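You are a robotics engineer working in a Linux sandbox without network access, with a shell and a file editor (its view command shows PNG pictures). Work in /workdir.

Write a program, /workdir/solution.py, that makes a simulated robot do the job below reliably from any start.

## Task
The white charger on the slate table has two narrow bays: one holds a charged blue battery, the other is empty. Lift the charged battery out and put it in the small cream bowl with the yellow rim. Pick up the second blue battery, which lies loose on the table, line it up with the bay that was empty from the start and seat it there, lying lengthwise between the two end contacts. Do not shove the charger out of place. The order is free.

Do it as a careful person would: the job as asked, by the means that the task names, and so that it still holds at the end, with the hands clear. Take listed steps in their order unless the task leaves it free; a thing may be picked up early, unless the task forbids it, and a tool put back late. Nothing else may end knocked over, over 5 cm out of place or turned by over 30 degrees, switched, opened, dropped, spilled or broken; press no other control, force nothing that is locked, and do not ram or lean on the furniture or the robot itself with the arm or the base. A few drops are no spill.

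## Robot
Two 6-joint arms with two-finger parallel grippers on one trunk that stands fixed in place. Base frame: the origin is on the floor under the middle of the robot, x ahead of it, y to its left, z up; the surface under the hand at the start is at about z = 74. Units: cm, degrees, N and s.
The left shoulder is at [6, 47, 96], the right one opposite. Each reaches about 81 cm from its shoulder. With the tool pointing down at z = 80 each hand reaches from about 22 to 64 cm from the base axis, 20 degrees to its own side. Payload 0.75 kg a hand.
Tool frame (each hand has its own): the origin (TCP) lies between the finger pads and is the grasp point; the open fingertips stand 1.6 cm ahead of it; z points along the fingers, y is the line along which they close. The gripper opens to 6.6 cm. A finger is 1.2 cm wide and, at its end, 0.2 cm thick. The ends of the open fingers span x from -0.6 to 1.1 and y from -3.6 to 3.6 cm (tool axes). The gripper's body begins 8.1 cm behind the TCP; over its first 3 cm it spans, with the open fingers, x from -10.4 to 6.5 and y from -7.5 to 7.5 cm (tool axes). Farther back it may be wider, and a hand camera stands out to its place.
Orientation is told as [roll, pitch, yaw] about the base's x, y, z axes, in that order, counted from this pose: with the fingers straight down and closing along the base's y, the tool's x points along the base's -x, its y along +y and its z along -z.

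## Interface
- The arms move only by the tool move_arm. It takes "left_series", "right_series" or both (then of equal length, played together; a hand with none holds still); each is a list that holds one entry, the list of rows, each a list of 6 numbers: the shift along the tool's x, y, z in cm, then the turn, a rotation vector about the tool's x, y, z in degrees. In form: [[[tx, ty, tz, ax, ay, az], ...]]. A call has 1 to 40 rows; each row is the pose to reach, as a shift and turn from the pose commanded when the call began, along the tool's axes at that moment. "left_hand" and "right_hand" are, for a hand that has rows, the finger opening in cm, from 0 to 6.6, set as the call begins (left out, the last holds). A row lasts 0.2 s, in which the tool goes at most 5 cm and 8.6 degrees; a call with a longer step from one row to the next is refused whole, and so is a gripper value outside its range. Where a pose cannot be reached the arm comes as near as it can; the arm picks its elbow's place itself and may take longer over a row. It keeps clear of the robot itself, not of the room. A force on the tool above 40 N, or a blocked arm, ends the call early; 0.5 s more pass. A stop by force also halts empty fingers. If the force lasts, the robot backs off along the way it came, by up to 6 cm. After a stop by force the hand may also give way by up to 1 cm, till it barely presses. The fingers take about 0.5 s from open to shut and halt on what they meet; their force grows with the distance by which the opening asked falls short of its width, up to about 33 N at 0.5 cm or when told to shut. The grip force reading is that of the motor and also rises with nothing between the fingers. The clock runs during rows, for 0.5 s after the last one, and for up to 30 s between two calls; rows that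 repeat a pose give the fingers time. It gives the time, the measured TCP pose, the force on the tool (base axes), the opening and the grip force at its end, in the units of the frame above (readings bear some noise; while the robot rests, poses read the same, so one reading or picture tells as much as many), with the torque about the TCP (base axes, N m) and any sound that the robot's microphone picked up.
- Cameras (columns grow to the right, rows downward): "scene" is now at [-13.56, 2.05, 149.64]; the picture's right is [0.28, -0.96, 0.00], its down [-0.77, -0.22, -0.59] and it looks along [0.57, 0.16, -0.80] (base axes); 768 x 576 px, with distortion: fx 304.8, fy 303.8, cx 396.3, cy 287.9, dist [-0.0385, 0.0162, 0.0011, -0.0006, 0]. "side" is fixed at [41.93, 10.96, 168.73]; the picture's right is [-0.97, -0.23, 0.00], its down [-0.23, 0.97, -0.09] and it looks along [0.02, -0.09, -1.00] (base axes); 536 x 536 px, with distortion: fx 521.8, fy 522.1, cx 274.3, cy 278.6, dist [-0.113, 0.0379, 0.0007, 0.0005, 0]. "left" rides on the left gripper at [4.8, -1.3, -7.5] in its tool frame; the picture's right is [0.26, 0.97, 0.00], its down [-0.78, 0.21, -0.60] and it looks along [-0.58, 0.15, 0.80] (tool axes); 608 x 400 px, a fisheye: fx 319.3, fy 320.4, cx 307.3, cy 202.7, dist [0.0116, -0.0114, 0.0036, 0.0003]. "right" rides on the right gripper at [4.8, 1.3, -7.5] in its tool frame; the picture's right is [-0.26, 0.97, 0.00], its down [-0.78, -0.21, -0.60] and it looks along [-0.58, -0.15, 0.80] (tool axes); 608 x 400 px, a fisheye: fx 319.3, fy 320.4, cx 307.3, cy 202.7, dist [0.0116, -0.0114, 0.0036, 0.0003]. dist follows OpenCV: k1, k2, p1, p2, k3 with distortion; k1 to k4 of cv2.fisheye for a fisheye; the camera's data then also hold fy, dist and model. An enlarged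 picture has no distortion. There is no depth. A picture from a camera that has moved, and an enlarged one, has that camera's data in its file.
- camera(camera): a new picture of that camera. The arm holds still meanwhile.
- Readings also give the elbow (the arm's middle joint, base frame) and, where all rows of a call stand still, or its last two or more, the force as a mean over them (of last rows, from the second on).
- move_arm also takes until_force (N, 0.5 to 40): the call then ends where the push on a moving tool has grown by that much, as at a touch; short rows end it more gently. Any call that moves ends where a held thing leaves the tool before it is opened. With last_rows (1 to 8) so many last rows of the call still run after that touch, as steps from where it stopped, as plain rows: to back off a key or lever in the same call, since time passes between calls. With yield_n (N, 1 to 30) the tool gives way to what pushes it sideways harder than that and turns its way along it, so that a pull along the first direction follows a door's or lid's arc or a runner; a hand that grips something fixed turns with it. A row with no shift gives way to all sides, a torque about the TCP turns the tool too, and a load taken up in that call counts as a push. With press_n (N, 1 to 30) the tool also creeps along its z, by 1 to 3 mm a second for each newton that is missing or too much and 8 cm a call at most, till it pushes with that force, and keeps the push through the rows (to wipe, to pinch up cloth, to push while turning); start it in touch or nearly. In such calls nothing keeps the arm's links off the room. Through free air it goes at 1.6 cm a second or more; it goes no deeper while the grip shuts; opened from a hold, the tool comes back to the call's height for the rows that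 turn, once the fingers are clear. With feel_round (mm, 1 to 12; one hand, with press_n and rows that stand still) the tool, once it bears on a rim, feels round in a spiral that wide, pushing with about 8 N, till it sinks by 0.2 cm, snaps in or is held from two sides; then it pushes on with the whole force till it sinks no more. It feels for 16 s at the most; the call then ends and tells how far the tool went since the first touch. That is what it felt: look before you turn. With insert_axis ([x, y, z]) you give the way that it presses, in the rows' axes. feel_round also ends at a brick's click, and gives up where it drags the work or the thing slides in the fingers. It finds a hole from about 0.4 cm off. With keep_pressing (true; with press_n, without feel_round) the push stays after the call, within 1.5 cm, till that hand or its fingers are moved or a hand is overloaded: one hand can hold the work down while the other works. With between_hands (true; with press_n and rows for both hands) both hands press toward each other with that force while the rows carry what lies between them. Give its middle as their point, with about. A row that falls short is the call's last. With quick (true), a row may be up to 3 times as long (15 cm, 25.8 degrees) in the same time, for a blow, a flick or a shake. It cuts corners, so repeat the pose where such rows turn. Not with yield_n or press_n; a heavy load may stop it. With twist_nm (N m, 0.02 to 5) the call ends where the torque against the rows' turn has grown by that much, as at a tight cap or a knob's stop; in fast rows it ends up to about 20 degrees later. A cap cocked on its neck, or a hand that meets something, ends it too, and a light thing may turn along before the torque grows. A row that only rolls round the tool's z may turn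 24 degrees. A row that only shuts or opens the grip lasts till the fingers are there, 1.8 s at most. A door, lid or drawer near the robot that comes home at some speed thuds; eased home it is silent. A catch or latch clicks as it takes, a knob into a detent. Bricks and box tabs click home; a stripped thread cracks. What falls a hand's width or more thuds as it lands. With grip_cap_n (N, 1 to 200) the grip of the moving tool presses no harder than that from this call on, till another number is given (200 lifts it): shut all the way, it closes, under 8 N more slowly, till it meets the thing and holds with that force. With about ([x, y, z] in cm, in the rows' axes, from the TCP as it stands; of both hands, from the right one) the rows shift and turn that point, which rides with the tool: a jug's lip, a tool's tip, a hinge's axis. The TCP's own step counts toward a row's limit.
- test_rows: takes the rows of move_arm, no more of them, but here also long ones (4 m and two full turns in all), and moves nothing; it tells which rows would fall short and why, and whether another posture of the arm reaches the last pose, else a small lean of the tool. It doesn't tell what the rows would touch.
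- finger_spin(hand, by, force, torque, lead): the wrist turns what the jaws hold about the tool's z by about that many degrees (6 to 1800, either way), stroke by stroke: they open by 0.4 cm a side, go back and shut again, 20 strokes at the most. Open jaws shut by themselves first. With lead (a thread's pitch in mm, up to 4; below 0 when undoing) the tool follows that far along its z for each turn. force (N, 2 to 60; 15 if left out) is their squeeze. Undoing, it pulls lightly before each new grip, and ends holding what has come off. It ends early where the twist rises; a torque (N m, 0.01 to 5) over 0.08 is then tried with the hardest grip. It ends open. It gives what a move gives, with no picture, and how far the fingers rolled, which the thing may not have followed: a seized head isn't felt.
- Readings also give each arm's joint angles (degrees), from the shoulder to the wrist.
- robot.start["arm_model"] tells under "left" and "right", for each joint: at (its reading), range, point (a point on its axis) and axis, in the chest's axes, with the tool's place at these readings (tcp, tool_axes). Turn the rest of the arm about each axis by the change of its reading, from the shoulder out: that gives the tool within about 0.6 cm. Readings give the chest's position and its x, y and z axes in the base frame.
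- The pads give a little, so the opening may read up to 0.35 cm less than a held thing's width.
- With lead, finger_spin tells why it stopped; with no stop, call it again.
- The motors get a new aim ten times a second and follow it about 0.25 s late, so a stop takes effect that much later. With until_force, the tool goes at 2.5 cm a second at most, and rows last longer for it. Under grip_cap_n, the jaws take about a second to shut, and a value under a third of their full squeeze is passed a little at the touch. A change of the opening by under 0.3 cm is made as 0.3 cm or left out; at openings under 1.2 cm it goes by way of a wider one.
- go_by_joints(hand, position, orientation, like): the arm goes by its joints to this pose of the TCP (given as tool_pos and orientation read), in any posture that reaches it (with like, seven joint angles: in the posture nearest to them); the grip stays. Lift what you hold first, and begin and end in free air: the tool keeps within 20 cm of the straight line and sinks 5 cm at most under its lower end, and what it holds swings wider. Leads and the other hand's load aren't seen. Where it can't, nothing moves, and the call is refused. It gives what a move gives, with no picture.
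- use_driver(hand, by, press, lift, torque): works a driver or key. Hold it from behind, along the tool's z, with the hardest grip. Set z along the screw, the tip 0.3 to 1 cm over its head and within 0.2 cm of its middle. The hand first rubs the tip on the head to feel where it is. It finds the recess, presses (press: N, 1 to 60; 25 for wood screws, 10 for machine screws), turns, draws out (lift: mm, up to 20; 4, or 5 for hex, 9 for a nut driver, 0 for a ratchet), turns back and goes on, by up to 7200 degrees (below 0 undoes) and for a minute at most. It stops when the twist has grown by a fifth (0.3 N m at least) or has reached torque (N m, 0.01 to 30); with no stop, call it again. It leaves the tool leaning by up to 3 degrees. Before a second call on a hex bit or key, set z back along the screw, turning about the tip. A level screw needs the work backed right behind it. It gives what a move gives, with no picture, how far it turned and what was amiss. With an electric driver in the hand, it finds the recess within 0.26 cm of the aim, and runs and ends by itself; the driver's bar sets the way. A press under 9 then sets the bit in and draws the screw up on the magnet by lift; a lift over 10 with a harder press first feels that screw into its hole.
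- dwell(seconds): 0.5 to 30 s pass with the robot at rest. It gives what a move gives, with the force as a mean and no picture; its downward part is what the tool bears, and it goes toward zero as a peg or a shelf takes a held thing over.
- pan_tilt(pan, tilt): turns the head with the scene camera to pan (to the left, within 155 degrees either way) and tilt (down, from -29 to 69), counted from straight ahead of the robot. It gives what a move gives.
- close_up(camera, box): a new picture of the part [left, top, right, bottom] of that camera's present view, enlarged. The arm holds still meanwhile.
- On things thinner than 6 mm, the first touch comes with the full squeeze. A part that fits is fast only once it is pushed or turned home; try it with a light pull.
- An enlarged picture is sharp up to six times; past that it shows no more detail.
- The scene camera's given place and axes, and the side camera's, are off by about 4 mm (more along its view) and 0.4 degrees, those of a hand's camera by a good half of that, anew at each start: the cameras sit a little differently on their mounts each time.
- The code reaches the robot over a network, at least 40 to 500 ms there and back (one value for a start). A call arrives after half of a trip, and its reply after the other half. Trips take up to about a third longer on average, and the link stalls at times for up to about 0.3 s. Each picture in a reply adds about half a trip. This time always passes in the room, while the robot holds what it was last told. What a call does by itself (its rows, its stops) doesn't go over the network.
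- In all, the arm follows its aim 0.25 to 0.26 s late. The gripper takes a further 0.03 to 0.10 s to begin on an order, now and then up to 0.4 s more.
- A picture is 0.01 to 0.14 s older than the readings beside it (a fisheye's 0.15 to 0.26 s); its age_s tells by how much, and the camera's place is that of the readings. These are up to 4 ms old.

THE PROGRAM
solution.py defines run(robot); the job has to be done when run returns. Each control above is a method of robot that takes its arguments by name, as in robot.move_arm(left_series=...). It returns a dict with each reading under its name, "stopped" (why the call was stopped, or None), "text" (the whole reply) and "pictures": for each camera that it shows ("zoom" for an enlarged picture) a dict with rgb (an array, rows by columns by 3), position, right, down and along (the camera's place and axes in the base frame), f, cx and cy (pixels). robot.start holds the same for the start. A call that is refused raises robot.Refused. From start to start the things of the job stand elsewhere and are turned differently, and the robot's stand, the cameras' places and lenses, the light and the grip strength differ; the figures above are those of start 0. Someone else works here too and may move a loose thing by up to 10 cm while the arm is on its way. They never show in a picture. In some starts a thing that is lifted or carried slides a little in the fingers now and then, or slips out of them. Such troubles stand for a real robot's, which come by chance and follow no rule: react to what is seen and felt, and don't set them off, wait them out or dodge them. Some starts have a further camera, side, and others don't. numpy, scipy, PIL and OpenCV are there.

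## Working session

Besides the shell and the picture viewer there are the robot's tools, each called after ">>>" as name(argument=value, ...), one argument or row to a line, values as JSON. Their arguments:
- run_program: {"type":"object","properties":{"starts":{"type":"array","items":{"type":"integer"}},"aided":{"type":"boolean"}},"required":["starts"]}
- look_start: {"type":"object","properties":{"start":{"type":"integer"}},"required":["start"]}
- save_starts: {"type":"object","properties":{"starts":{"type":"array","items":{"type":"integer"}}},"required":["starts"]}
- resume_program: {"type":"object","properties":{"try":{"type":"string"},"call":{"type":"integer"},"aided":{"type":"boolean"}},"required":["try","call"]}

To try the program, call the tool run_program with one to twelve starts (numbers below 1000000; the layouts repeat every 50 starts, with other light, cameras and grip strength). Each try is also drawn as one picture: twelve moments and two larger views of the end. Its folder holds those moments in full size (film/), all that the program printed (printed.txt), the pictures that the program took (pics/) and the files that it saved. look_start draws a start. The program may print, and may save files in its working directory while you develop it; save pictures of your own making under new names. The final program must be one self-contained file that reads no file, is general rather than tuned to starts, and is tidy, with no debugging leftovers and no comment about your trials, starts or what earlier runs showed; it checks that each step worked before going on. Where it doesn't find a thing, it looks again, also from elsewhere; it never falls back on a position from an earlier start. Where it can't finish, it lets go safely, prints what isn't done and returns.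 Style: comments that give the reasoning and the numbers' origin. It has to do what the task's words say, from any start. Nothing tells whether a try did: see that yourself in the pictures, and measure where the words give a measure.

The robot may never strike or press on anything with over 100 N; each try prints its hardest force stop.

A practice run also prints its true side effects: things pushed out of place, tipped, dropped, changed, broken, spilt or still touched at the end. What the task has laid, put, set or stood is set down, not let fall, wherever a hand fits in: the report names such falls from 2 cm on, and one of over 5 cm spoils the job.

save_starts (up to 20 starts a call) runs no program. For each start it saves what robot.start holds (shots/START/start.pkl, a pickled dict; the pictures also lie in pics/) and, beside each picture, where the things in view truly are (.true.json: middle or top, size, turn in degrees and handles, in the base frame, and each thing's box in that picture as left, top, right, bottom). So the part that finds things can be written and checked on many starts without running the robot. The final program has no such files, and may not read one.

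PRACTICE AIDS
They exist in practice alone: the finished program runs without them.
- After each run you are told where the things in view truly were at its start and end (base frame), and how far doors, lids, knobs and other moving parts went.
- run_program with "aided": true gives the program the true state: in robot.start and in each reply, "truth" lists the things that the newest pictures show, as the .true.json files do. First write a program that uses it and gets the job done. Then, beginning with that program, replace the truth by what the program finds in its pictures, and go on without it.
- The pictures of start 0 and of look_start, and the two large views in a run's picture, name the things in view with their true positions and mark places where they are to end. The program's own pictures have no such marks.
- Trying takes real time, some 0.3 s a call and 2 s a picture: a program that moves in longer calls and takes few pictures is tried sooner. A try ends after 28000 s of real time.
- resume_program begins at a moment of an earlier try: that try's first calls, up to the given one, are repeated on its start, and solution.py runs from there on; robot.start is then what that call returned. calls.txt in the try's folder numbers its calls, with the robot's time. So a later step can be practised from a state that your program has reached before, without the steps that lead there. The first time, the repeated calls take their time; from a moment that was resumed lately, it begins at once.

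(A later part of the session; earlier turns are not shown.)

```bash
cd /workdir && sed -n 1,420p src/d_job.py
```

```text
# ---- Grips and postures ---------------------------------------------------------------
# Points on the underside of the gripper's body and on its camera.
BODY = np.vstack([corners(np.linspace(-10.7, 6.2, 8), np.linspace(-7.5, 7.5, 7), [-9.7]),
                  corners((3.5, 6.0), (-2.8, 0, 2.8), [-8.4])])


def finger_backs(hand, opening):
    """Points on the outer sides of the fingers, from halfway up to past their knuckles."""
    sections = ((-1.3, 1.0), 1.25, -2.25), ((-2.05, 1.5), 3.4, -4.5), ((-2.05, 1.5), 3.7, -7)
    return apply(hand, np.vstack([corners(xs, (-opening / 2 - y, opening / 2 + y), [z])
                                  for xs, y, z in sections]))


def finger_ends(hand, opening):
    reach = opening / 2 + TIP_THICK
    return apply(hand, corners((-TIP_HALF, TIP_HALF), (-reach, reach), [0]))


def cell_bottom(cell):
    return apply(cell, corners(np.linspace(-CELL_HALF, CELL_HALF, 3), [0], [0])) - EZ * CELL_R


def grip_for(yaw, pitch):
    """A cell's pose in a hand that leans along it. The lower corner of the fingers' ends
    comes 0.45 past the axis: well round the cell, yet short of the table."""
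    lean = np.sin(np.radians(pitch))
    place = turn(EZ * yaw) @ [0.6 * lean, 0, TIP_HALF * abs(lean) - 0.45]
    return inv(frame(leaning(yaw, pitch), place))


# Grips as (cost, grip). A slight lean suits the arms best. The ends serve
# for a cell that lies alongside the charger or the bowl.
SIDE_GRIPS = [(((pitch - 10) / 30) ** 2, grip_for(yaw, pitch))
              for pitch in (*range(5, 46, 5), 0, -10, -20, -30) for yaw in (0, 180)]
END_GRIPS = [(4, grip_for(yaw, 0)) for yaw in (90, -90)]
LAST_RESORT = 30        # more than all ordinary costs together


def backed(hand, distance):
    return hand @ frame(place=EZ * -distance)


def kept_above(hand, z, opening):
    """The hand, raised as far as it takes to keep its fingers above a height."""
    return shifted(hand, EZ * max(0, z - finger_ends(hand, opening)[:, 2].min()))


def with_rolls(cell, rolls, easy_roll, cost=0):
    """Ways to hold a round cell at one pose, as (cost, cell pose)."""
    return [(cost + (roll / easy_roll) ** 2, rolled(cell, roll)) for roll in rolls]


# ---- The job --------------------------------------------------------------------------
class Job:
    def __init__(self, robot):
        self.robot = robot
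        self.arms, readings = [], dict(robot.start)
        self.arms += [Arm(robot, name, readings, self.arms) for name in ("left", "right")]
        self.whole_pictures = dict(robot.start["pictures"])     # for the cameras' data
        self.charger = self.bowl = None
        self.bay = None         # the loose cell's goal, in the charger frame
        self.cells = {"loose": None, "charged": None}       # where they were last seen
        self.missing = set(self.cells)
        self.false_alarms = []
        self.failed_grips = []
        self.round = 0

    def other(self, arm):
        return self.arms[arm is self.arms[0]]

    # -- what stands where
    def on_charger(self, points, margin=0.0):
        local = apply(inv(self.charger), points)
        return (abs(local[..., :2]) < np.add(CHARGER_HALF, margin)).all(-1)

    def ground(self, points, spare=1.5):
        """The height of whatever is under the points, or at most spare to their side."""
        heights = np.full(len(points), CORD_H if self.charger is None or self.bowl is None else 0.0)
        if self.bowl is not None:
            r = np.linalg.norm(points[:, :2] - self.bowl[:2, 3], axis=1)
            wall = BOWL_FLOOR + (BOWL_H - BOWL_FLOOR) * np.minimum(r / (BOWL_R - 1), 1) ** 2
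            heights = np.maximum(heights, wall * (r < BOWL_R + spare))
        if self.charger is not None:
            heights = np.maximum(heights, (CHARGER_H + 2 * CELL_R) * self.on_charger(points, spare))
        return np.where(points[:, 0] < DECK_X + max(spare, 0.5), DECK_Z, TABLE_Z + heights)

    def clearance(self, points, spare=1.5):
        return (points[:, 2] - self.ground(points, spare)).min()

    def behind_charger(self, points):
        """Where the cord may be."""
        x, y, _ = apply(inv(self.charger), points).T
        return (x > CHARGER_HALF[0]) & (x < 25) & (abs(y) < 8)

    def bay_of(self, cell):
        """The pose of the bay, in the charger frame, in which the cell is seated, or None."""
        local = inv(self.charger) @ cell
        bay = level([BAY_X, np.copysign(BAY_Y, local[1, 3]), CELL_R], 0)
        # The ends have 0.3 of play sideways. Resting on a contact lifts one by 1.2.
        straight = (abs(local[1:3, 0]) * 2 * CELL_HALF < 0.6).all()
        inside = (abs(local[:3, 3] - bay[:3, 3]) < [0.4, 0.35, 0.28]).all()
        return bay if straight and inside else None

    def done(self, name):
        if name in self.missing:
            return False
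        if name == "charged":
            return apart(self.cells[name], self.bowl) < BOWL_R - 1.5
        bay = self.bay_of(self.cells[name])
        return bay is not None and apart(bay, self.bay) < 1

    # -- getting about
    def travel(self, arm, goal):
        """Rise, cross over and come down. A cell is carried low, in case it slips."""
        margin, pace = (4.0, 3.0) if arm.held is None else (1.8, 1.8)
        start, first, last = arm.hand, arm.joints, arm.joints_for(goal)
        if last is None:
            raise Trouble(f"the {arm.name} arm cannot reach its goal")
        way = goal[:3, 3] - start[:3, 3]
        rows = max(np.linalg.norm(way) / pace, abs(last - first).max() / (2.4 * pace))
        if rows < 0.5:
            return arm.move(goal)
        path, lifts, opening = [], [], arm.reading("opening")
        for share in [0, *eased(rows)]:
            # Turning as the joints would keeps the roll joint within its range.
            hand = frame(arm.hand_at(first + (last - first) * share)[:3, :3],
                         start[:3, 3] + way * share)
            points = np.vstack([apply(hand, BODY), finger_backs(hand, opening),
                                finger_ends(hand, opening)]
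                               + ([] if arm.held is None else [cell_bottom(hand @ arm.held)]))
            room = self.clearance(points)
            if self.charger is not None:
                over_cord = points[self.behind_charger(points), 2] - TABLE_Z - CORD_H + margin
                room = min([room, *over_cord])
            path.append(hand)
            lifts.append(max(0, margin - room))
        lifts = maximum_filter1d(lifts, 5)      # the arm cuts corners by a row or two
        lifts = np.minimum(np.maximum.accumulate(lifts), np.maximum.accumulate(lifts[::-1])[::-1])
        hands, height = [], 0
        for hand, lift in zip(path, lifts):
            steps = int(abs(lift - height) / pace) + 1
            hands += [shifted(hand, EZ * z) for z in np.linspace(height, lift, steps + 1)[1:]]
            height = lift
        arm.follow(hands + [shifted(goal, EZ * height * (1 - share))
                            for share in eased(height / 1.0) if height])

    def park(self, arm):
        """High and to the side, out of the way of the other arm and of the head camera."""
        spot = frame(DOWN, [36, 36 * arm.side, 104])
        if abs(change_between(arm.hand, spot)).max() > 6:
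            self.travel(arm, spot)
        arm.settle_aim()

    def tightness(self, hand, opening):
        """The cost of little room beside the fingers. They may, at worst, brush a thing."""
        backs = finger_backs(hand, opening)
        for spare, cost in (1.5, 0), (1.1, 0.3), (0.7, 1.2), (0.3, 3), (-0.6, LAST_RESORT):
            if self.clearance(backs, spare) > 0.3:
                return cost
        return np.inf

    def cheapest(self, arm, held, goals):
        """Of the (cost, cell pose) goals, the best one for this arm and grip."""
        best = np.inf, None
        for cost, cell in sorted(goals, key=lambda goal: goal[0]):
            if cost >= best[0]:
                break
            hand = cell @ inv(held)
            room = self.clearance(apply(hand, BODY))
            cost += max(0, 1 - room / 3) if room > 0.7 else np.inf
            if not self.on_charger(cell[:3, 3]):
                cost += self.tightness(hand, span(held) + PLAY)
            elif hand[:3, 0] @ self.charger[:3, 0] > 0:
                cost += 4       # the camera would miss the display, its best landmark
            for height, weight in (0, 1), (5, 0.5):
                if cost < best[0]:
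                    cost += weight * arm.strain(shifted(hand, EZ * height))
            best = min(best, (cost, cell), key=lambda goal: goal[0])
        return best

    def goal_for(self, arm, goals):
        goal = self.cheapest(arm, arm.held, goals)[1]
        if goal is None:
            raise Trouble("the cell cannot be put down the way it is held")
        return goal

    # -- looking
    def overview(self, camera):
        """The work area, enlarged from one of the fixed cameras."""
        whole = View(self.whole_pictures[camera])
        box = whole.box_round(corners(*WORK_AREA, (TABLE_Z, TABLE_Z + BOWL_H)), square=False)
        return View(self.robot.close_up(camera=camera, box=box)["pictures"]["zoom"])

    def overviews(self):
        """Views of the table: from the fixed cameras, then from the hands, high up."""
        for camera in ("scene", "side"):
            if camera in self.whole_pictures:
                for arm in self.arms:
                    self.park(arm)
                yield self.overview(camera)
        for arm in self.arms:
            for x, y, yaw in ((22, 26, 0), (24, 6, 0), (40, 14, -40), (48, 28, -20), (40, 22, -130)):
                self.travel(arm, frame(leaning(yaw * arm.side, 0), [x + 6, y * arm.side, 94]))
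                yield arm.look()
            self.park(arm)

    def bowl_has_moved(self):
        """A glance with the head camera. If an arm hides the bowl, nothing is learnt."""
        bowl = find_bowl(self.overview("scene"), around(self.bowl[:3, 3], 12))
        if bowl is None or apart(bowl, self.bowl) < 2:
            return False
        self.bowl = bowl
        return True

    def solids(self):
        return self.arms[0].solids() + self.arms[1].solids() + bay_solids(self.charger)

    def take_bearings(self, arm, view, search=False):
        """Fit the charger in a hand's view. That tells where the hand truly is or, if
        this is known already and the difference is large, where the charger has gone."""
        seen = None
        if arm.calibrated:
            view.solids = self.solids() + [cell_solid(a.hand @ a.held) for a in self.arms
                                           if a.held is not None]
            seen = fit_charger(view, [self.charger], [0.5, 0.5, 0.5, 2, 2, 2], 0.7)
        if seen is None and search:
            view.solids = arm.solids()
            seen = find_charger(view, around(self.charger[:3, 3], 20))
        if seen is not None and not arm.calibrated:
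            if (abs(change_between(seen, self.charger)) > [5, 5, 5, 12, 12, 12]).any():
                seen = None     # twice what the joints' errors can explain
        if seen is not None:
            if arm.calibrated and apart(seen, self.charger) > 1.2:
                self.charger_is_at(seen[:3, 3], heading(seen[:3, 0]))
            arm.correct(seen, self.charger)
            arm.calibrated = True
        view.pose, view.solids = arm.hand @ arm.camera, self.solids()
        return seen is not None

    def charger_is_at(self, place, yaw):
        charger = level([*place[:2], TABLE_Z + CHARGER_H], yaw)
        for name, cell in self.cells.items():
            if cell is not None and self.on_charger(cell[:3, 3]):
                self.cells[name] = charger @ inv(self.charger) @ cell
        self.charger = charger

    def look(self, arm):
        view = arm.look()
        if self.on_charger(arm.hand[:3, 3], 1):
            self.take_bearings(arm, view)
        view.solids = self.solids()
        return view

    def inspect(self, arm):
        """An enlarged view of the charger from the arm's side, with bearings taken."""
        middle, posts = apply(self.charger, [BAY_X / 2, 0, 0]), []
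        slant = (0, 0, 15, -15)[self.round % 4]     # what keeps failing may work from elsewhere
        for across, off_square in itertools.product((90, -90), range(-45, 46, 15)):
            # From 30 cm and 42 degrees up, the sight passes under the other gripper's body.
            yaw = heading(self.charger[:3, 0]) + across + off_square
            rotation = leaning(yaw, 33)
            eye = middle + turn(EZ * yaw) @ [-22.3, 0, 20.1]
            post = frame(rotation, eye - rotation @ arm.camera[:3, 3])
            posts.append((arm.strain(post) + ((off_square - slant) / 15) ** 2, post))
        cost, post = min(posts, key=lambda option: option[0])
        if cost == np.inf:
            raise Trouble(f"the {arm.name} camera cannot get a view of the charger")
        if abs(change_between(arm.hand, post)).max() > 6:
            self.travel(arm, post)
        # Uncalibrated, the camera may be 6 degrees off, which is 3 cm at this distance.
        for spare in (1 if arm.calibrated else 4, 10):
            half_x, half_y = np.add(CHARGER_HALF, spare)
            box = corners((-half_x, half_x), (-half_y, half_y), (0, 3))
            view = arm.look(apply(self.charger, box))
            if self.take_bearings(arm, view, search=True):
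                return view
        raise Trouble("the charger is not where it was")

    def cells_on_charger(self, arm):
        """White on white is hard to see, but a cell fits between the contacts one way only.
        The height is taken as that of a seated cell; one that lies higher seems askew."""
        view, cells = self.inspect(arm), []
        for cell in find_cells(view, around(self.charger[:3, 3], 8), self.charger[2, 3] + CELL_R):
            if self.on_charger(cell[:3, 3]):
                cell = min(cell, flipped(cell),
                           key=lambda c: abs((inv(self.charger) @ c)[0, 3] - BAY_X))
                cells.append(refind_cell(view, cell, seated=True))
        return [cell for cell in cells if cell is not None]

    def survey(self):
        """Find everything afresh, with more and more views until it is found."""
        for_charger, for_bowl, for_cells = itertools.tee(self.overviews(), 3)
        for view in for_charger:
            seen = find_charger(view, WORK_AREA)
            if seen is not None:    # a picture tells direction better than distance
                top = along_sight(view, seen[:3, 3], TABLE_Z + CHARGER_H)
                self.charger_is_at(top, heading(seen[:3, 0]))
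                break
        else:
            raise Trouble("the charger is nowhere to be seen")
        for view in for_bowl:
            bowl = find_bowl(view, WORK_AREA)
            if bowl is not None:
                self.bowl = bowl
                break
        else:
            raise Trouble("the bowl is nowhere to be seen")
        arm = self.arms[int(self.bowl[1, 3] < self.charger[1, 3])]      # the one for the bowl
        cells = self.cells_on_charger(self.other(arm) if self.round % 3 == 2 else arm)
        while len(cells) < 2 and (view := next(for_cells, None)):
            doubted = self.false_alarms if view.lens.get("model") != "fisheye" else []
            for cell in find_cells(view, WORK_AREA, TABLE_Z + CELL_R):
                if apart(cell, self.bowl) < BOWL_R:
                    cell[:3, 3] = along_sight(view, cell[:3, 3], cell[2, 3] + BOWL_FLOOR)
                raised = along_sight(view, cell[:3, 3], cell[2, 3] + CHARGER_H)
                if not self.on_charger(raised) and all(apart(cell, c) > 2 for c in cells + doubted):
                    cells.append(cell)
        self.tell_apart(cells[:2])

    def tell_apart(self, cells):
        """The cells look alike. At first the charged one is the one in a bay; later each
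        is the one nearer to where it was last seen or held."""
        if self.bay is None:
            bays = [self.bay_of(cell) for cell in cells]
            if len(cells) < 2 or bays[0] is None or bays[1] is not None:
                raise Trouble("there is not one cell in a bay and one on the table")
            self.bay = level(bays[0][:3, 3] * [1, -1, 1],
                             180 * (cells[0][:3, 0] @ self.charger[:3, 0] < 0))
            names = "charged", "loose"
        else:
            names = min(itertools.permutations(self.cells, len(cells)), key=lambda names: sum(
                apart(self.cells[name], cell) for name, cell in zip(names, cells)))
        self.cells.update(zip(names, cells))
        self.missing = set(self.cells) - set(names)

    def cell_near(self, arm, expected, radius=0):
        """The exact pose of the cell that is expected here, or at most radius away."""
        view, guesses = self.look(arm), [expected]
        if radius:
            found = find_cells(view, around(expected[:3, 3], radius + 4), expected[2, 3])
            guesses = [cell for cell in found if not self.on_charger(cell[:3, 3])] + guesses
        for guess in guesses:
            cell = refind_cell(view, guess, self.bay_of(expected) is not None, radius > 0)
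            if cell is not None and apart(cell, expected) < radius + 2:
                return cell
        raise Trouble("the cell is not where it was expected")

    def check_hold(self, arm):
        """Measure how the cell sits in the fingers, where it may have slid or swung."""
        if not arm.holds():
            raise Trouble("the cell is not in the fingers")
        view = self.look(arm)
        changes = corners(np.arange(-1.5, 1.6, 0.25), [0], (-0.4, 0, 0.4),
                          [0], range(-30, 31, 6), [0])
        cell = fit_cell(view, arm.hand @ arm.held, changes, [0.5, 0.1, 0.4, 0.01, 8, 2])
        if cell is not None:
            arm.note_hold(cell)
        return view

    def watch(self, arm):
        """The held cell's pose in the charger frame. Its own hand looks along it, the
        other hand across it, and both take their bearings from the charger."""
        across, along = self.inspect(self.other(arm)), self.check_hold(arm)
        across.solids = self.solids()
        cell, hits, in_sight = fit([along, across], cell_outline, arm.hand @ arm.held,
                                   [0.3, 0.2, 0.3, 0.01, 4, 2], 0.25)
        if hits < 0.45 * in_sight:
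            raise Trouble("the held cell cannot be made out")
        arm.note_hold(cell)
        return inv(self.charger) @ cell

    # -- where a cell may go, as lists of (cost, cell pose)
    def bay_goals(self):
        """The same way round as the charged cell lay, if that is not much harder."""
        return [goal for yaw, cost in ((0, 0), (180, 2)) for goal in with_rolls(
            self.charger @ self.bay @ level([0, 0, 0], yaw), range(-20, 21, 5), 12, cost)]

    def bowl_goals(self):
        place = self.bowl[:3, 3] + EZ * (BOWL_FLOOR + CELL_R)
        return [goal for yaw in range(0, 360, 20)
                for goal in with_rolls(level(place, yaw), (-15, 0, 15), 20)]

    def table_goals(self):
        """Free spots that both arms reach, well in from the table's near edge."""
        spots = []
        for spot in corners(range(30, 43, 2), range(-14, 15, 2), [TABLE_Z + CELL_R]):
            ring = spot + 5 * unit(corners((-1, 0, 1), (-1, 0, 1), [0]))
            if self.ground(ring).max() == TABLE_Z:
                reach = max(np.linalg.norm(spot - arm.points[1]) for arm in self.arms)
                spots.append((reach, spot))
        goals = []
        for _, spot in sorted(spots, key=lambda option: option[0])[:8]:
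            for yaw in range(-60, 120, 30):
                cell = level(spot, yaw)
                cost = sum(min(self.cheapest(arm, grip_for(0, pitch), with_rolls(cell, (-8, 0, 8), 10))[0]
                               for pitch in (-15, 0, 15)) for arm in self.arms)
                goals += with_rolls(cell, (-10, 0, 10), 15, cost)
                goals += with_rolls(level(spot, yaw + 180), (-10, 0, 10), 15, cost)
        return goals

    def plan(self, cell, goals, grips, limit=np.inf):
        """The best arm, grip and roll to take the cell to one of the goals, or None."""
        if self.on_charger(cell[:3, 3]):    # rolled, the lower finger meets its rail too soon
            picks = with_rolls(cell, range(-6, 7, 2), 2.5)
        else:
            picks = with_rolls(cell, range(-25, 26, 5), 12)
        best = limit, None
        for (grip_cost, grip), arm in itertools.product(grips, self.arms):
            cost, pick = self.cheapest(arm, grip, picks)
            cost += grip_cost
            cost += 0.5 * sum(arm is a and grip is g for a, g in self.failed_grips)
            if cost < best[0]:
                cost += self.cheapest(arm, grip, goals)[0]
            if cost < best[0]:
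                best = cost, (arm, grip, rotvec_of(rolled(cell, 0)[:3, :3].T @ pick[:3, :3])[0])
        return best[1]

    # -- handling
    def pick(self, name, arm, grip, roll):
        """Close in on the cell, looking anew at each step. False if things have moved."""
```

```bash
cd /workdir && sed -n 420,640p src/d_job.py
```

```text
        """Close in on the cell, looking anew at each step. False if things have moved."""
        expected = self.cells[name]
        in_bay = self.on_charger(expected[:3, 3])
        opening = 1.9 if in_bay else span(grip) + PLAY      # 1.9: over the rails' middles

        def hand_at(cell):
            floor = self.charger[2, 3] + RAIL_H if in_bay else cell[2, 3] - CELL_R
            return kept_above(rolled(cell, roll) @ inv(grip), floor, opening)

        arm.set_fingers(opening)
        self.travel(arm, backed(hand_at(expected), 6))
        try:
            cell = self.cell_near(arm, expected, 0 if in_bay else 11)
        except Trouble:
            self.false_alarms.append(expected)
            raise
        self.cells[name] = cell
        turned = cell[:3, 0] @ expected[:3, 0] < np.cos(np.radians(10))
        if self.bowl_has_moved() or turned or apart(cell, expected) > 2.5:
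            return False
        for height in (2.8, 1.7):           # the fingers pass the cell's top at about 1.1
            arm.move(arm.above(hand_at(cell), height))
            cell = self.cell_near(arm, cell)
        arm.line_up(hand_at(cell), 0.3, 0.07)
        # The rails leave only 0.2 of the cell's lower half, and so does the table to a rolled
        # hand. Then the fingers are to rest on them, with a newton or so.
        press = 0.2 if in_bay or abs(roll) > 12 else 0.05
        for _ in range(4):
            arm.inch(shifted(hand_at(cell), EZ * -press), SHOULDER)
            with contextlib.suppress(Trouble):      # glare may hide it; the grip will tell
                cell = self.cell_near(arm, cell)
            if not arm.is_above(hand_at(cell), 0.6, (opening - span(grip)) / 2 - 0.04):
                arm.inch(arm.above(hand_at(cell), 0.7))
                arm.line_up(hand_at(cell), 0.3, 0.07)
            elif arm.hand[2, 3] - hand_at(cell)[2, 3] < 0.07:
                break
        arm.note_hold(cell)
        arm.held[1, 3] = 0      # the fingers centre it
        arm.set_fingers(0)
        if not arm.holds():
            raise Trouble("the fingers did not shut on the cell")
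        arm.inch(shifted(arm.hand, EZ * 2.2))
        self.check_hold(arm)
        return True

    def release(self, arm):
        """Open just wide enough to come free, and rise."""
        cell = arm.hand @ arm.held
        arm.loosen()
        arm.inch(shifted(arm.hand, EZ * 4))
        return cell

    def seat(self, name, arm):
        """Line the cell up above the contacts, lower it between them and let go."""
        goal = inv(self.charger) @ self.goal_for(arm, self.bay_goals())

        def hand_for(height):
            return shifted(self.charger @ goal, EZ * height) @ inv(arm.held)

        self.travel(arm, hand_for(CONTACT_H + 2.2))
        highest = CONTACT_H + 1.4       # from here it may sink, and after that only if it gains
        for _ in range(12):
            ends = cell_bottom(self.watch(arm))[:, 2]
            if ends.max() < CONTACT_H - 0.15:
                break           # both ends are down between the contacts
            entry = hand_for(CONTACT_H - 0.3)
            free = np.ptp(ends) < 0.3 and ends.min() < highest
            if free and arm.is_above(entry, 0.08 if ends.max() > CONTACT_H else 0.15, 0.2):
                # Fingers that open on the rails would drag the charger along.
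                floor = self.charger[2, 3] + RAIL_H + 0.3
                clear = kept_above(hand_for(0.1), floor, 2 * CELL_R + PLAY)
                arm.inch(arm.above(entry, min(clear[2, 3] - entry[2, 3], -0.1)), SHOULDER)
                highest = ends.min() - 0.05
                continue
            if not free or ends.min() < CONTACT_H + 0.3:
                arm.move(arm.above(entry, 1.3), pace=0.3)
            arm.line_up(entry, 0.05, 0.12)
            highest = CONTACT_H + 1.4
        else:
            raise Trouble("the cell does not go into the bay")
        self.cells[name] = self.release(arm)
        cells = self.cells_on_charger(self.other(arm))
        if not cells:
            raise Trouble("the cell is no longer on the charger")
        self.cells[name] = min(cells, key=lambda cell: apart(cell, self.cells[name]))

    def put_in_bowl(self, name, arm):
        goal = self.goal_for(arm, self.bowl_goals())
        self.travel(arm, shifted(goal, EZ * (BOWL_H + 1.5)) @ inv(arm.held))
        view = self.check_hold(arm)
        view.solids.append(cell_solid(arm.hand @ arm.held))
        bowl = find_bowl(view, around(self.bowl[:3, 3], 12))
        if bowl is None:
            raise Trouble("the bowl is not where it was")
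        self.bowl = bowl
        self.travel(arm, shifted(self.goal_for(arm, self.bowl_goals()), EZ * 0.1) @ inv(arm.held))
        self.cells[name] = self.release(arm)
        self.cells[name] = self.cell_near(arm, self.cells[name], 4)

    def lay_down(self, name, arm, goals):
        """Set the cell on the table. The soft arm allows aiming 0.2 too low, to be sure."""
        goal = self.goal_for(arm, self.table_goals() if self.bowl_has_moved() else goals)
        self.travel(arm, shifted(goal, EZ * 1.8) @ inv(arm.held))
        self.check_hold(arm)
        arm.move(shifted(goal, EZ * -0.2) @ inv(arm.held), pace=0.4)
        self.cells[name] = self.release(arm)
        self.cells[name] = self.cell_near(arm, self.cells[name], 4)

    def carry(self, name):
        """Take a cell to its goal or, if no one grip will do, to a handier spot."""
        goals = self.bay_goals() if name == "loose" else self.bowl_goals()
        cell, spots = self.cells[name], None
        plan = self.plan(cell, goals, SIDE_GRIPS, LAST_RESORT)
        if plan is None:
            spots = self.table_goals()
            plan = self.plan(cell, spots,
                             SIDE_GRIPS + ([] if self.on_charger(cell[:3, 3]) else END_GRIPS))
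        if plan is None:
            raise Trouble(f"the {name} cell is out of reach")
        arm = plan[0]
        if name == "loose" and spots is None:
            self.inspect(self.other(arm))
        else:
            self.park(self.other(arm))
        if not arm.calibrated:
            self.inspect(arm)
        try:
            if not self.pick(name, *plan):
                return
            if spots is not None:
                self.lay_down(name, arm, spots)
            elif name == "loose":
                self.seat(name, arm)
            else:
                self.put_in_bowl(name, arm)
        except (Trouble, self.robot.Refused):
            self.failed_grips.append(plan[:2])
            self.let_go(name, arm)
            raise

    def let_go(self, name, arm):
        """After trouble: never drop a cell that is still held, but lay it on the table."""
        if arm.held is not None:
            self.cells[name] = arm.hand @ arm.held
            if arm.holds():
                with contextlib.suppress(Trouble, self.robot.Refused):
                    arm.move(shifted(arm.hand, EZ * 2))
                    arm.settle_aim()
                    self.lay_down(name, arm, self.table_goals())
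        if arm.held is not None:
            arm.loosen()

    def prepare(self):
        self.robot.pan_tilt(pan=0, tilt=52)     # at the middle of the work area
        self.whole_pictures.update(self.robot.camera(camera="scene")["pictures"])
        for arm in self.arms:
            if arm.reading("opening") < WIDE_OPEN - 0.1:
                arm.set_fingers(WIDE_OPEN)
            if not arm.calibrate_camera():
                self.park(arm)
                arm.calibrate_camera()

    def work(self):
        """One round: look at everything, then do what is left. True if nothing was."""
        self.survey()
        left = [name for name in self.cells if not self.done(name) and name not in self.missing]
        for name in left:
            for _ in range(4):
                self.carry(name)
                if self.done(name):
                    break
        return not left


def run(robot):
    job = Job(robot)
    job.prepare()
    for job.round in range(12):
        try:
            if job.work():
                break
        except (Trouble, robot.Refused) as trouble:
            print(f"Looking again: {trouble}.")
    for arm in job.arms:
        with contextlib.suppress(Trouble, robot.Refused):
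            job.park(arm)
    for name, goal in (("loose", "seated in the empty bay"), ("charged", "in the bowl")):
        print(f"{'Done' if job.done(name) else 'NOT DONE'}: the {name} cell {goal}.")
```

```bash
cd /workdir && cat src/b_vision.py
```

```text
# ---- Pictures -----------------------------------------------------------------------
class View:
    """A picture, the camera's pose (x right, y down, z along) and what blocks its sight."""

    def __init__(self, picture, pose=None, solids=()):
        self.lens = picture
        axes = np.array([picture["right"], picture["down"], picture["along"]]).T
        told = frame(Rotation.from_matrix(axes).as_matrix(), picture["position"])
        self.pose = told if pose is None else pose
        self.solids = list(solids)
        # Slate and charger are both grey, so the median tint is the camera's colour cast.
        rgb = picture["rgb"].astype(np.float32)
        some = rgb[::4, ::4].reshape(-1, 3)
        some = some[(some.mean(1) > 40) & (some.max(1) < 245)]
        if len(some):
            rgb /= np.median(some / some.mean(1, keepdims=True), axis=0)
        self.rgb = rgb

    @property
    def eye(self):
        return self.pose[:3, 3]

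    def pixels(self, points, pose=None):
        lens = self.lens
        x, y, z = np.moveaxis(apply(inv(self.pose if pose is None else pose), points), -1, 0)
        if lens.get("model") == "fisheye":
            r = np.hypot(x, y) + 1e-12
            angle = np.arctan2(r, z)
            gain = angle * np.polyval([*lens["dist"][::-1], 1], angle ** 2) / r
            x, y = x * gain, y * gain
        else:
            x, y = x / np.maximum(z, 1e-3), y / np.maximum(z, 1e-3)
            if lens.get("dist") is not None:
                k1, k2, p1, p2, k3 = lens["dist"]
                r2 = x * x + y * y
                gain = np.polyval([k3, k2, k1, 1], r2)
                x, y = (x * gain + 2 * p1 * x * y + p2 * (r2 + 2 * x * x),
                        y * gain + 2 * p2 * x * y + p1 * (r2 + 2 * y * y))
        return np.stack([lens["cx"] + lens["f"] * x,
                         lens["cy"] + lens.get("fy", lens["f"]) * y], -1)

    def px_per_cm(self, point):
        return self.lens["f"] / np.linalg.norm(point - self.eye)

    def covers(self, pixels):
        size = np.array(self.rgb.shape[1::-1])
        return ((pixels > 3) & (pixels < size - 4)).all(-1)

    def sees(self, points):
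        flat = points.reshape(-1, 3)
        seen = self.covers(self.pixels(flat)) & unhidden(flat, self.eye, self.solids)
        return seen.reshape(points.shape[:-1])

    def colours(self, pixels, blur=0):
        rgb = cv2.GaussianBlur(self.rgb, (0, 0), blur) if blur > 0.4 else self.rgb
        pixels = pixels.astype(np.float32)
        return cv2.remap(rgb, pixels[..., 0], pixels[..., 1], cv2.INTER_LINEAR,
                         borderMode=cv2.BORDER_REPLICATE)

    def from_above(self, area, z, step):
        """The picture laid on the plane at height z: grid points, colours, visibility."""
        xs, ys = (np.arange(low, high, step) for low, high in area)
        grid = np.stack(np.meshgrid(xs, ys, [z], indexing="ij"), -1)[:, :, 0]
        seen = self.sees(grid)
        middle = grid[seen].mean(0) if seen.any() else grid.mean((0, 1))
        return grid, self.colours(self.pixels(grid), 0.4 * step * self.px_per_cm(middle)), seen

    def box_round(self, points, square):
        """A box in this picture that holds the points, for an enlargement."""
        pixels, size = self.pixels(points), np.array(self.rgb.shape[1::-1])
        low, high = pixels.min(0), pixels.max(0)
        span = np.maximum(high - low, size[0] / 6)      # sharp up to six times
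        span = np.minimum(span.max(), size.min()) if square else np.minimum(span, size)
        low = np.clip((low + high - span) / 2, 0, size - span)
        return [int(v) for v in (*low, *(low + span))]


def along_sight(view, point, z):
    """The point at height z that the view shows in the same place."""
    return view.eye + (point - view.eye) * (z - view.eye[2]) / (point[2] - view.eye[2])


def around(place, radius):
    return [(v - radius, v + radius) for v in place[:2]]


# Tints are taken relative to brightness, which makes them hold in light and shade.
def bright(c):
    return c.mean(-1)


def green(c):
    return (c[..., 1] - (c[..., 0] + c[..., 2]) / 2) / (bright(c) + 10)


def blue(c):
    return (c[..., 2] - c[..., 0]) / (bright(c) + 10)


def yellow(c):
    return (np.minimum(c[..., 0], c[..., 1]) - c[..., 2]) / (bright(c) + 10)


# Kinds of edge: each rates the step from the colour inside an outline to that outside.
def dark_edge(inner, outer):
    return (bright(outer) - bright(inner)) * (bright(inner) < 0.85 * bright(outer))


def light_edge(inner, outer):
    return dark_edge(outer, inner)


def green_edge(inner, outer):
    return (bright(outer) - bright(inner)) * (green(inner) - green(outer) > 0.012)


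def band_edge(inner, outer):
    """The cell's white band: brighter than the table, and creamier than the charger."""
    brighter = bright(outer) < 0.85 * bright(inner)
    return np.linalg.norm(inner - outer, axis=-1) * (brighter | (blue(outer) - blue(inner) > 0.015))


def blue_edge(inner, outer):
    return np.linalg.norm(inner - outer, axis=-1) * (blue(inner) - blue(outer) > 0.05)


# ---- Outlines: rows of points, each with its tangent, outward direction and kind ------
def line(a, b, outward, kind, count):
    a, b = np.array(a, float), np.array(b, float)
    points = a + (b - a) * (np.arange(count)[:, None] + 0.5) / count
    return (points, np.tile(unit(b - a), (count, 1)), np.tile(outward, (count, 1)),
            np.full(count, kind))


def rod_side(a, b, radius, outward, kind, count, eye):
    """The line along which a rod with the axis a-b turns away from the eye."""
    points, along, _, kinds = line(a, b, outward, kind, count)
    to_eye = eye - points[0] - along[0] * ((eye - points[0]) @ along[0])
    sideways = unit(np.cross(along[0], to_eye))
    sideways *= np.sign(sideways @ outward)
    lean = min(radius / np.linalg.norm(to_eye), 0.99)
    normal = unit(to_eye) * lean + sideways * np.sqrt(1 - lean ** 2)
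    return points + radius * normal, along, np.tile(normal, (count, 1)), kinds


def arc(centre, u, v, radius, half_angle, kind, count, outward=None):
    angle = np.radians(half_angle * ((2 * np.arange(count)[:, None] + 1) / count - 1))
    radial = np.cos(angle) * u + np.sin(angle) * v
    return (centre + radius * radial, np.cos(angle) * v - np.sin(angle) * u,
            radial if outward is None else np.tile(outward, (count, 1)), np.full(count, kind))


def joined(parts):
    return [np.concatenate(column) for column in zip(*parts)]


def charger_outline(eye, first_eye):
    """Display, lamps and the body's rounded top edges. Edges that face the camera are
    left out; first_eye decides which, so that the list stays the same during a fit."""
    (near, far), (half_x, half_y), r = DISPLAY_X, CHARGER_HALF, EDGE_R
    parts = []
    for s, x in ((-1, near), (1, far)):
        parts.append(line([x, 0.1 - DISPLAY_Y, 0], [x, DISPLAY_Y - 0.1, 0], s * EX, green_edge, 24))
        parts.append(line([near + 0.1, s * DISPLAY_Y, 0], [far - 0.1, s * DISPLAY_Y, 0],
                          s * EY, green_edge, 12))
        lamp = np.array([LAMP_X, s * LAMP_Y, 0])
        rim = arc(lamp, EX, EY, LAMP_R, 180, dark_edge, 16)
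        rim[0][:, 2] = LAMP_H * (rim[2] @ (first_eye - lamp) < 0)   # its far side stands up
        parts.append(rim)
        if s * first_eye[1] < half_y:
            y, x = s * (half_y - r), half_x - r - 0.2
            parts.append(rod_side([-x, y, -r], [x, y, -r], r, s * EY + 0.3 * EZ,
                                  light_edge, 36, eye))
        if s * first_eye[0] < half_x:
            x, y = s * (half_x - r), half_y - r - 0.2
            parts.append(rod_side([x, -y, -r], [x, y, -r], r, s * EX + 0.3 * EZ,
                                  light_edge, 30, eye))
    return joined(parts)


def cell_outline(eye, first_eye):
    """Both sides, the near half of the band's border, and of each end the half that
    stands against the background: the far one if the end's face is in sight."""
    facing = unit(eye * [0, 1, 1])
    across = np.cross(EX, facing)
    parts = [arc(EX * BAND_X, facing, across, CELL_R, 60, blue_edge, 14, -EX)]
    for s, kind in ((1, blue_edge), (-1, band_edge)):
        half = -facing if s * first_eye[0] > CELL_HALF else facing
        parts.append(arc(s * EX * CELL_HALF, half, across, CELL_R, 60, kind, 14, s * EX))
    for side in (across, -across):
        parts.append(rod_side(EX * (BAND_X + 0.1), EX * (CELL_HALF - 0.1), CELL_R, side,
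                              blue_edge, 22, eye))
        parts.append(rod_side(EX * (0.1 - CELL_HALF), EX * (BAND_X - 0.1), CELL_R, side,
                              band_edge, 6, eye))
    return joined(parts)


def finger_outline(_, __):
    """The ends of the wide open fingers as their own camera sees them."""
    parts = []
    for s in (1, -1):
        outer = np.array([TIP_HALF, s * (WIDE_OPEN / 2 + TIP_THICK), 0])
        near, far = corners((TIP_HALF, -TIP_HALF), [s * WIDE_OPEN / 2], [0])
        back, pad = np.array([0.198, s * 0.439, -1]), np.array([-0.333, s * 0.088, -1])
        parts += [line(outer + 0.15 * back, outer + 2.6 * back, s * EY, dark_edge, 20),
                  line(outer, near, EZ, dark_edge, 3),
                  line(near - 0.1 * EX, far + 0.1 * EX, -s * EY, dark_edge, 8),
                  line(far + 0.15 * pad, far + 3 * pad, -s * EY, dark_edge, 20)]
    return joined(parts)


def finger_solids(hand, opening):
    """Each finger as a wedge and the block behind it, from three of its cross-sections."""
    solids = []
    for s in (1, -1):
        tip, root, base = (corners(xs, s * (opening / 2 + np.array(ys)), [z]) for xs, ys, z in (
            ((-0.55, 0.55), (0, 0.2), 0.05), ((-2.05, 1.5), (0.4, 2.3), -4.5),
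            ((-2.1, 1.5), (0.85, 4.0), -9.7)))
        knuckle = corners((-2.05, 1.5), [s * (opening / 2 + 3.4)], [-4.5])
        solids += [solid(apply(hand, np.vstack(part))) for part in ((tip, root), (root, knuckle, base))]
    return solids


def bay_solids(charger):
    """The contacts at the ends of both bays, and the rails along their sides."""
    (half_x, half_y), wall = BAY_HALF, np.array([0, WALL])
    boxes = []
    for y, s in itertools.product((BAY_Y, -BAY_Y), (1, -1)):
        boxes += [corners(BAY_X + s * (half_x + wall), (y - half_y, y + half_y), (0, CONTACT_H + 0.05)),
                  corners((BAY_X - half_x, BAY_X + half_x), y + s * (half_y + wall), (0, RAIL_H + 0.05))]
    return [solid(apply(charger, box)) for box in boxes]


def cell_solid(cell):
    return solid(apply(cell, corners((-2.7, 2.7), (-0.85, 0.85), (-0.85, 0.85))))


# ---- Fitting an outline to the edges in pictures --------------------------------------
def find_edges(view, pixels, normals, kinds, reach):
    """Along each normal, the offset of the best edge of its kind within reach (pixels)."""
    step = max(0.5, reach / 30)
    count = int(reach / step) + 8
    offsets = np.arange(-count, count + 1) * step
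    lines = pixels[:, None] + offsets[:, None] * normals[:, None]
    along = normals[:, None, ::-1] * [-1, 1]
    colours = np.mean([view.colours(lines + k * along) for k in range(-2, 3)], axis=0)
    taps = np.arange(-7, 8)
    weights = np.maximum(taps, 0) * np.exp(-taps ** 2 / 12.5)   # half a Gaussian's slope
    outer = correlate1d(colours, weights / weights.sum(), axis=1)
    inner = correlate1d(colours, weights[::-1] / weights.sum(), axis=1)
    rating = np.zeros(colours.shape[:2])
    for kind in set(kinds):
        rating[kinds == kind] = kind(inner[kinds == kind], outer[kinds == kind])
    best = 8 + np.argmax((rating * np.exp(-0.5 * (offsets / reach) ** 2))[:, 8:-8], axis=1)
    before, peak, after = (rating[np.arange(len(best)), best + k] for k in (-1, 0, 1))
    between = 0.5 * (before - after) / np.minimum(before - 2 * peak + after, -1e-6)
    found = (peak > 4) & (best > 8) & (best < len(offsets) - 9)     # 4 is above the grain
    return offsets[best] + step * np.clip(between, -1, 1), found


def fit(views, outline, guess, spread, reach):
    """Move a thing from its guessed pose until its outline lies on the pictures' edges.

    spread says how far the guess may be off, as shift and turn along the thing's own
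    axes; reach (cm) is how far edges are sought at first. Returns the pose and the
    number of outline points that lie on an edge and that are in sight.
    """
    spread = np.array(spread, float)
    first_eyes = [apply(inv(guess), view.eye) for view in views]

    def pose_at(x):
        return guess @ nudged(np.eye(4), x)

    def shape(x, k):
        pose = pose_at(x)
        points, along, outward, kinds = outline(apply(inv(pose), views[k].eye), first_eyes[k])
        return apply(pose, points), along @ pose[:3, :3].T, outward @ pose[:3, :3].T, kinds

    def misses(x):
        return np.concatenate([
            ((views[k].pixels(shape(x, k)[0]) - edge) * normals).sum(1)[found]
            for k, (edge, normals, found) in enumerate(matches)])

    x = np.zeros(6)
    widest = max(3.0, reach * max(view.px_per_cm(guess[:3, 3]) for view in views))
    for pixel_reach in [widest, *np.geomspace(widest, 3, 6), 3]:
        matches, in_sight = [], 0
        for k, view in enumerate(views):
            points, along, outward, kinds = shape(x, k)
            pixels = view.pixels(points)
            normals = unit(view.pixels(points + 0.01 * along) - pixels)[:, ::-1] * [-1, 1]
            side = ((view.pixels(points + 0.01 * outward) - pixels) * normals).sum(1)
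            normals *= np.where(side < 0, -1, 1)[:, None]
            offsets, found = find_edges(view, pixels, normals, kinds, pixel_reach)
            seen = view.sees(points)
            in_sight += seen.sum()
            matches.append((pixels + offsets[:, None] * normals, normals, found & seen))
        miss = misses(x)
        slopes = np.stack([(misses(x + 1e-3 * e) - miss) / 1e-3 for e in np.eye(6)], 1)
        step = np.zeros(6)
        for scale in np.geomspace(pixel_reach, max(pixel_reach / 5, 0.8), 6):
            weight = (1 + ((miss + slopes @ step) / scale) ** 2) ** -2 / max(scale, 1) ** 2
            step = -np.linalg.solve(slopes.T @ (weight[:, None] * slopes) + np.diag(spread ** -2),
                                    slopes.T @ (weight * miss) + x / spread ** 2)
        x += step
    return pose_at(x), int((np.abs(misses(x)) < 1.3).sum()), int(in_sight)


# ---- Finding things from scratch ------------------------------------------------------
def fit_charger(view, guesses, spread, reach):
    """The charger's pose, or None unless a fair part of its outline is in sight and
    nearly all of that lies on edges."""
    fits = [fit([view], charger_outline, guess, spread, reach) for guess in guesses]
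    good = [(2 * hits - in_sight, pose) for pose, hits, in_sight in fits
            if hits >= max(60, 0.72 * in_sight)]
    return max(good, key=lambda pair: pair[0])[1] if good else None


def charger_guesses(view, area):
    """The best matches of the charger's top view, in brightness and in green, one for
    each of a few different headings."""
    step, half = 0.4, 23        # the pattern is 18 cm wide: the body and some table
    grid, colours, seen = view.from_above(area, TABLE_Z + CHARGER_H, step)
    if seen.sum() < 500:
        return []
    pure = green(colours) - abs(blue(colours)) / 2      # neither the rim's yellow nor a cell's teal
    maps = [np.where(seen, m, np.median(m[seen])).astype(np.float32)
            for m in (np.log(bright(colours) + 10), np.clip(pure, -0.02, 0.08))]
    offsets = np.stack(np.mgrid[-half:half + 1, -half:half + 1], -1) * step
    matches = []
    for yaw in range(0, 360, 6):
        x, y = np.moveaxis(offsets @ turn(EZ * yaw)[:2, :2], -1, 0)
        body = (abs(x) < CHARGER_HALF[0]) & (abs(y) < CHARGER_HALF[1])
        display = (x > DISPLAY_X[0]) & (x < DISPLAY_X[1]) & (abs(y) < DISPLAY_Y)
        lamps = np.hypot(x - LAMP_X, abs(y) - LAMP_Y) < LAMP_R + 0.1
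        score = sum(cv2.matchTemplate(m, pattern.astype(np.float32), cv2.TM_CCOEFF_NORMED)
                    for m, pattern in zip(maps, (body - 0.3 * display - lamps, display)))
        i, j = np.unravel_index(np.argmax(score), score.shape)
        matches.append((score[i, j], yaw, grid[i + half, j + half]))
    best = []
    for _, yaw, place in sorted(matches, key=lambda match: -match[0]):
        if all(abs(wrap(yaw - other)) > 40 for other, _ in best):
            best.append((yaw, place))
    return [level(place, yaw) for yaw, place in best[:4]]


def find_charger(view, area):
    """Display and lamps look the same after half a turn, so each guess is tried both ways."""
    ways = np.eye(4), level([2 * LAMP_X, 0, 0], 180)
    guesses = [guess @ way for guess in charger_guesses(view, area) for way in ways]
    return fit_charger(view, guesses, [1, 1, 1, 4, 4, 4], 1.0)


def find_bowl(view, area):
    """The bowl's foot: where a circle of its size is yellower than just outside of it."""
    step = 0.25
    grid, colours, seen = view.from_above([(a - 9, b + 9) for a, b in area],
                                          TABLE_Z + BOWL_H, step)
    tint = cv2.dilate(yellow(colours), np.ones((3, 3)))     # the rim is thin
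    edge = int(9 / step)

    def ring(image, radius, angle):
        i, j = edge + np.round(radius / step * np.array([np.cos(angle), np.sin(angle)])).astype(int)
        return image[i:i + len(image) - 2 * edge, j:j + image.shape[1] - 2 * edge]

    votes = voters = 0
    for angle in np.linspace(0, 2 * np.pi, 48, endpoint=False):
        both = ring(seen, BOWL_R - 0.3, angle) & ring(seen, BOWL_R + 1.2, angle)
        rise = ring(tint, BOWL_R - 0.3, angle) - ring(tint, BOWL_R + 1.2, angle)
        votes = votes + both * np.clip(rise / 0.25, -1, 1)
        voters = voters + both
    score = cv2.GaussianBlur(votes / np.maximum(voters, 20), (0, 0), 1.5)
    i, j = np.unravel_index(np.argmax(score), score.shape)
    if score[i, j] < 0.5:
        return None
    return level(grid[i + edge, j + edge] - EZ * BOWL_H, 0)


def blue_spots(view, area, z):
    """The middles of patches that are bluer than their surroundings, largest first."""
    step = 0.25
    grid, colours, seen = view.from_above(area, z, step)
    tint = np.clip(128 + 100 * blue(colours), 0, 255).astype(np.uint8)
    excess = (tint.astype(float) - np.maximum(cv2.medianBlur(tint, 31), 120)) / 100
    mask = (seen & (excess > 0.2)).astype(np.uint8)
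    mask = cv2.morphologyEx(mask, cv2.MORPH_CLOSE, np.ones((3, 3)))     # bridge highlights
    count, labels = cv2.connectedComponents(mask)
    patches = sorted((grid[labels == k] for k in range(1, count)), key=len, reverse=True)
    # The blue part covers 5 cm2, more when seen aslant and less when partly hidden.
    return [p.mean(0) for p in patches if 1.2 < len(p) * step ** 2 < 20]


def on_cell(view, poses, xs, ys):
    """Colours and visibility of points so far along and across each of the cells."""
    poses = np.array(poses)
    centre, axis = poses[:, None, :3, 3], poses[:, None, :3, 0]
    across = unit(np.cross(axis, view.eye - centre))
    x, y = corners(xs, ys, [0])[:, :2].T[:, :, None]
    height = np.sqrt(np.maximum(CELL_R ** 2 - y ** 2, 0))
    points = centre + x * axis + y * across + height * np.cross(across, axis)
    blur = 0.08 * view.px_per_cm(poses[0, :3, 3])
    return view.colours(view.pixels(points), blur), view.sees(points)


def cell_likeness(view, poses):
    """For each pose, up to 1: blue where a cell there would be blue, and not round it."""
    def blue_share(xs, ys):
        colours, seen = on_cell(view, poses, xs, ys)
        blueness = np.clip((blue(colours) - 0.08) / 0.2, 0, 1)
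        return (blueness * seen).sum(1) / np.maximum(seen.sum(1), 0.4 * seen.shape[1])

    body, on_top = np.linspace(BAND_X + 0.2, CELL_HALF - 0.2, 8), (-0.45, 0, 0.45)
    ends = BAND_X - 0.6, BAND_X - 0.25, CELL_HALF + 0.25, CELL_HALF + 0.6
    return blue_share(body, on_top) - 0.5 * (blue_share(body, (-1, 1)) + blue_share(ends, on_top))


def flipped(cell):
    """The cell with the same blue part, but with its white end on the other side."""
    return cell @ level([BAND_X + CELL_HALF, 0, 0], 180)


def find_cells(view, area, z):
    """The cells that lie level at about this height, the clearest first. The white end
    is taken to be the brighter one, which may be wrong on anything but the dark table."""
    blue_middle, found = (BAND_X + CELL_HALF) / 2, []
    for spot in blue_spots(view, area, z)[:6]:
        poses = [level(spot, yaw) @ frame(place=[x - blue_middle, y, 0]) for yaw, x, y in
                 corners(range(0, 180, 8), np.arange(-0.9, 1, 0.3), (-0.25, 0, 0.25))]
        likeness = cell_likeness(view, poses)
        cell = poses[np.argmax(likeness)]
        both = [cell, flipped(cell)]
        glow = bright(on_cell(view, both, (-2.1, -1.8, -1.5), (-0.3, 0, 0.3))[0]).mean(1)
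        if likeness.max() > 0.4 and all(apart(cell, other) > 1.3 for _, other in found):
            found.append((likeness.max(), both[np.argmax(glow)]))
    return [cell for _, cell in sorted(found, key=lambda pair: -pair[0])]


def fit_cell(view, guess, changes, spread, either_way=False):
    """A cell's exact pose, or None. The outline is fitted from the guess, and also from
    that one of the changes to it which suits the colours best."""
    poses = [guess @ nudged(np.eye(4), change) for change in changes]
    size = np.linalg.norm(changes / np.maximum(abs(changes).max(0), 1e-6), axis=1)
    starts = [guess, poses[np.argmax(cell_likeness(view, poses) - 0.06 * size)]]
    if either_way:
        starts.append(flipped(starts[1]))
    pose, hits, in_sight = max((fit([view], cell_outline, start, spread, 0.4) for start in starts),
                               key=lambda result: result[1])
    return pose if hits >= max(25, 0.5 * in_sight) else None


def refind_cell(view, guess, seated=False, either_way=False):
    """The exact pose of a cell that is within about a centimetre of the guess, or None.
    In a bay the rails blur its sides, and with them its distance, so it is taken to lie
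    level at the guess's height."""
    changes = corners(np.arange(-1.5, 1.6, 0.25), np.arange(-0.75, 0.8, 0.25), [0],
                      [0], [0], range(-10, 11, 5))
    height, tilt = (0.01, 0.1) if seated else (0.5, 6)
    return fit_cell(view, guess, changes, [0.5, 0.5, height, 0.01, tilt, 6], either_way)
```

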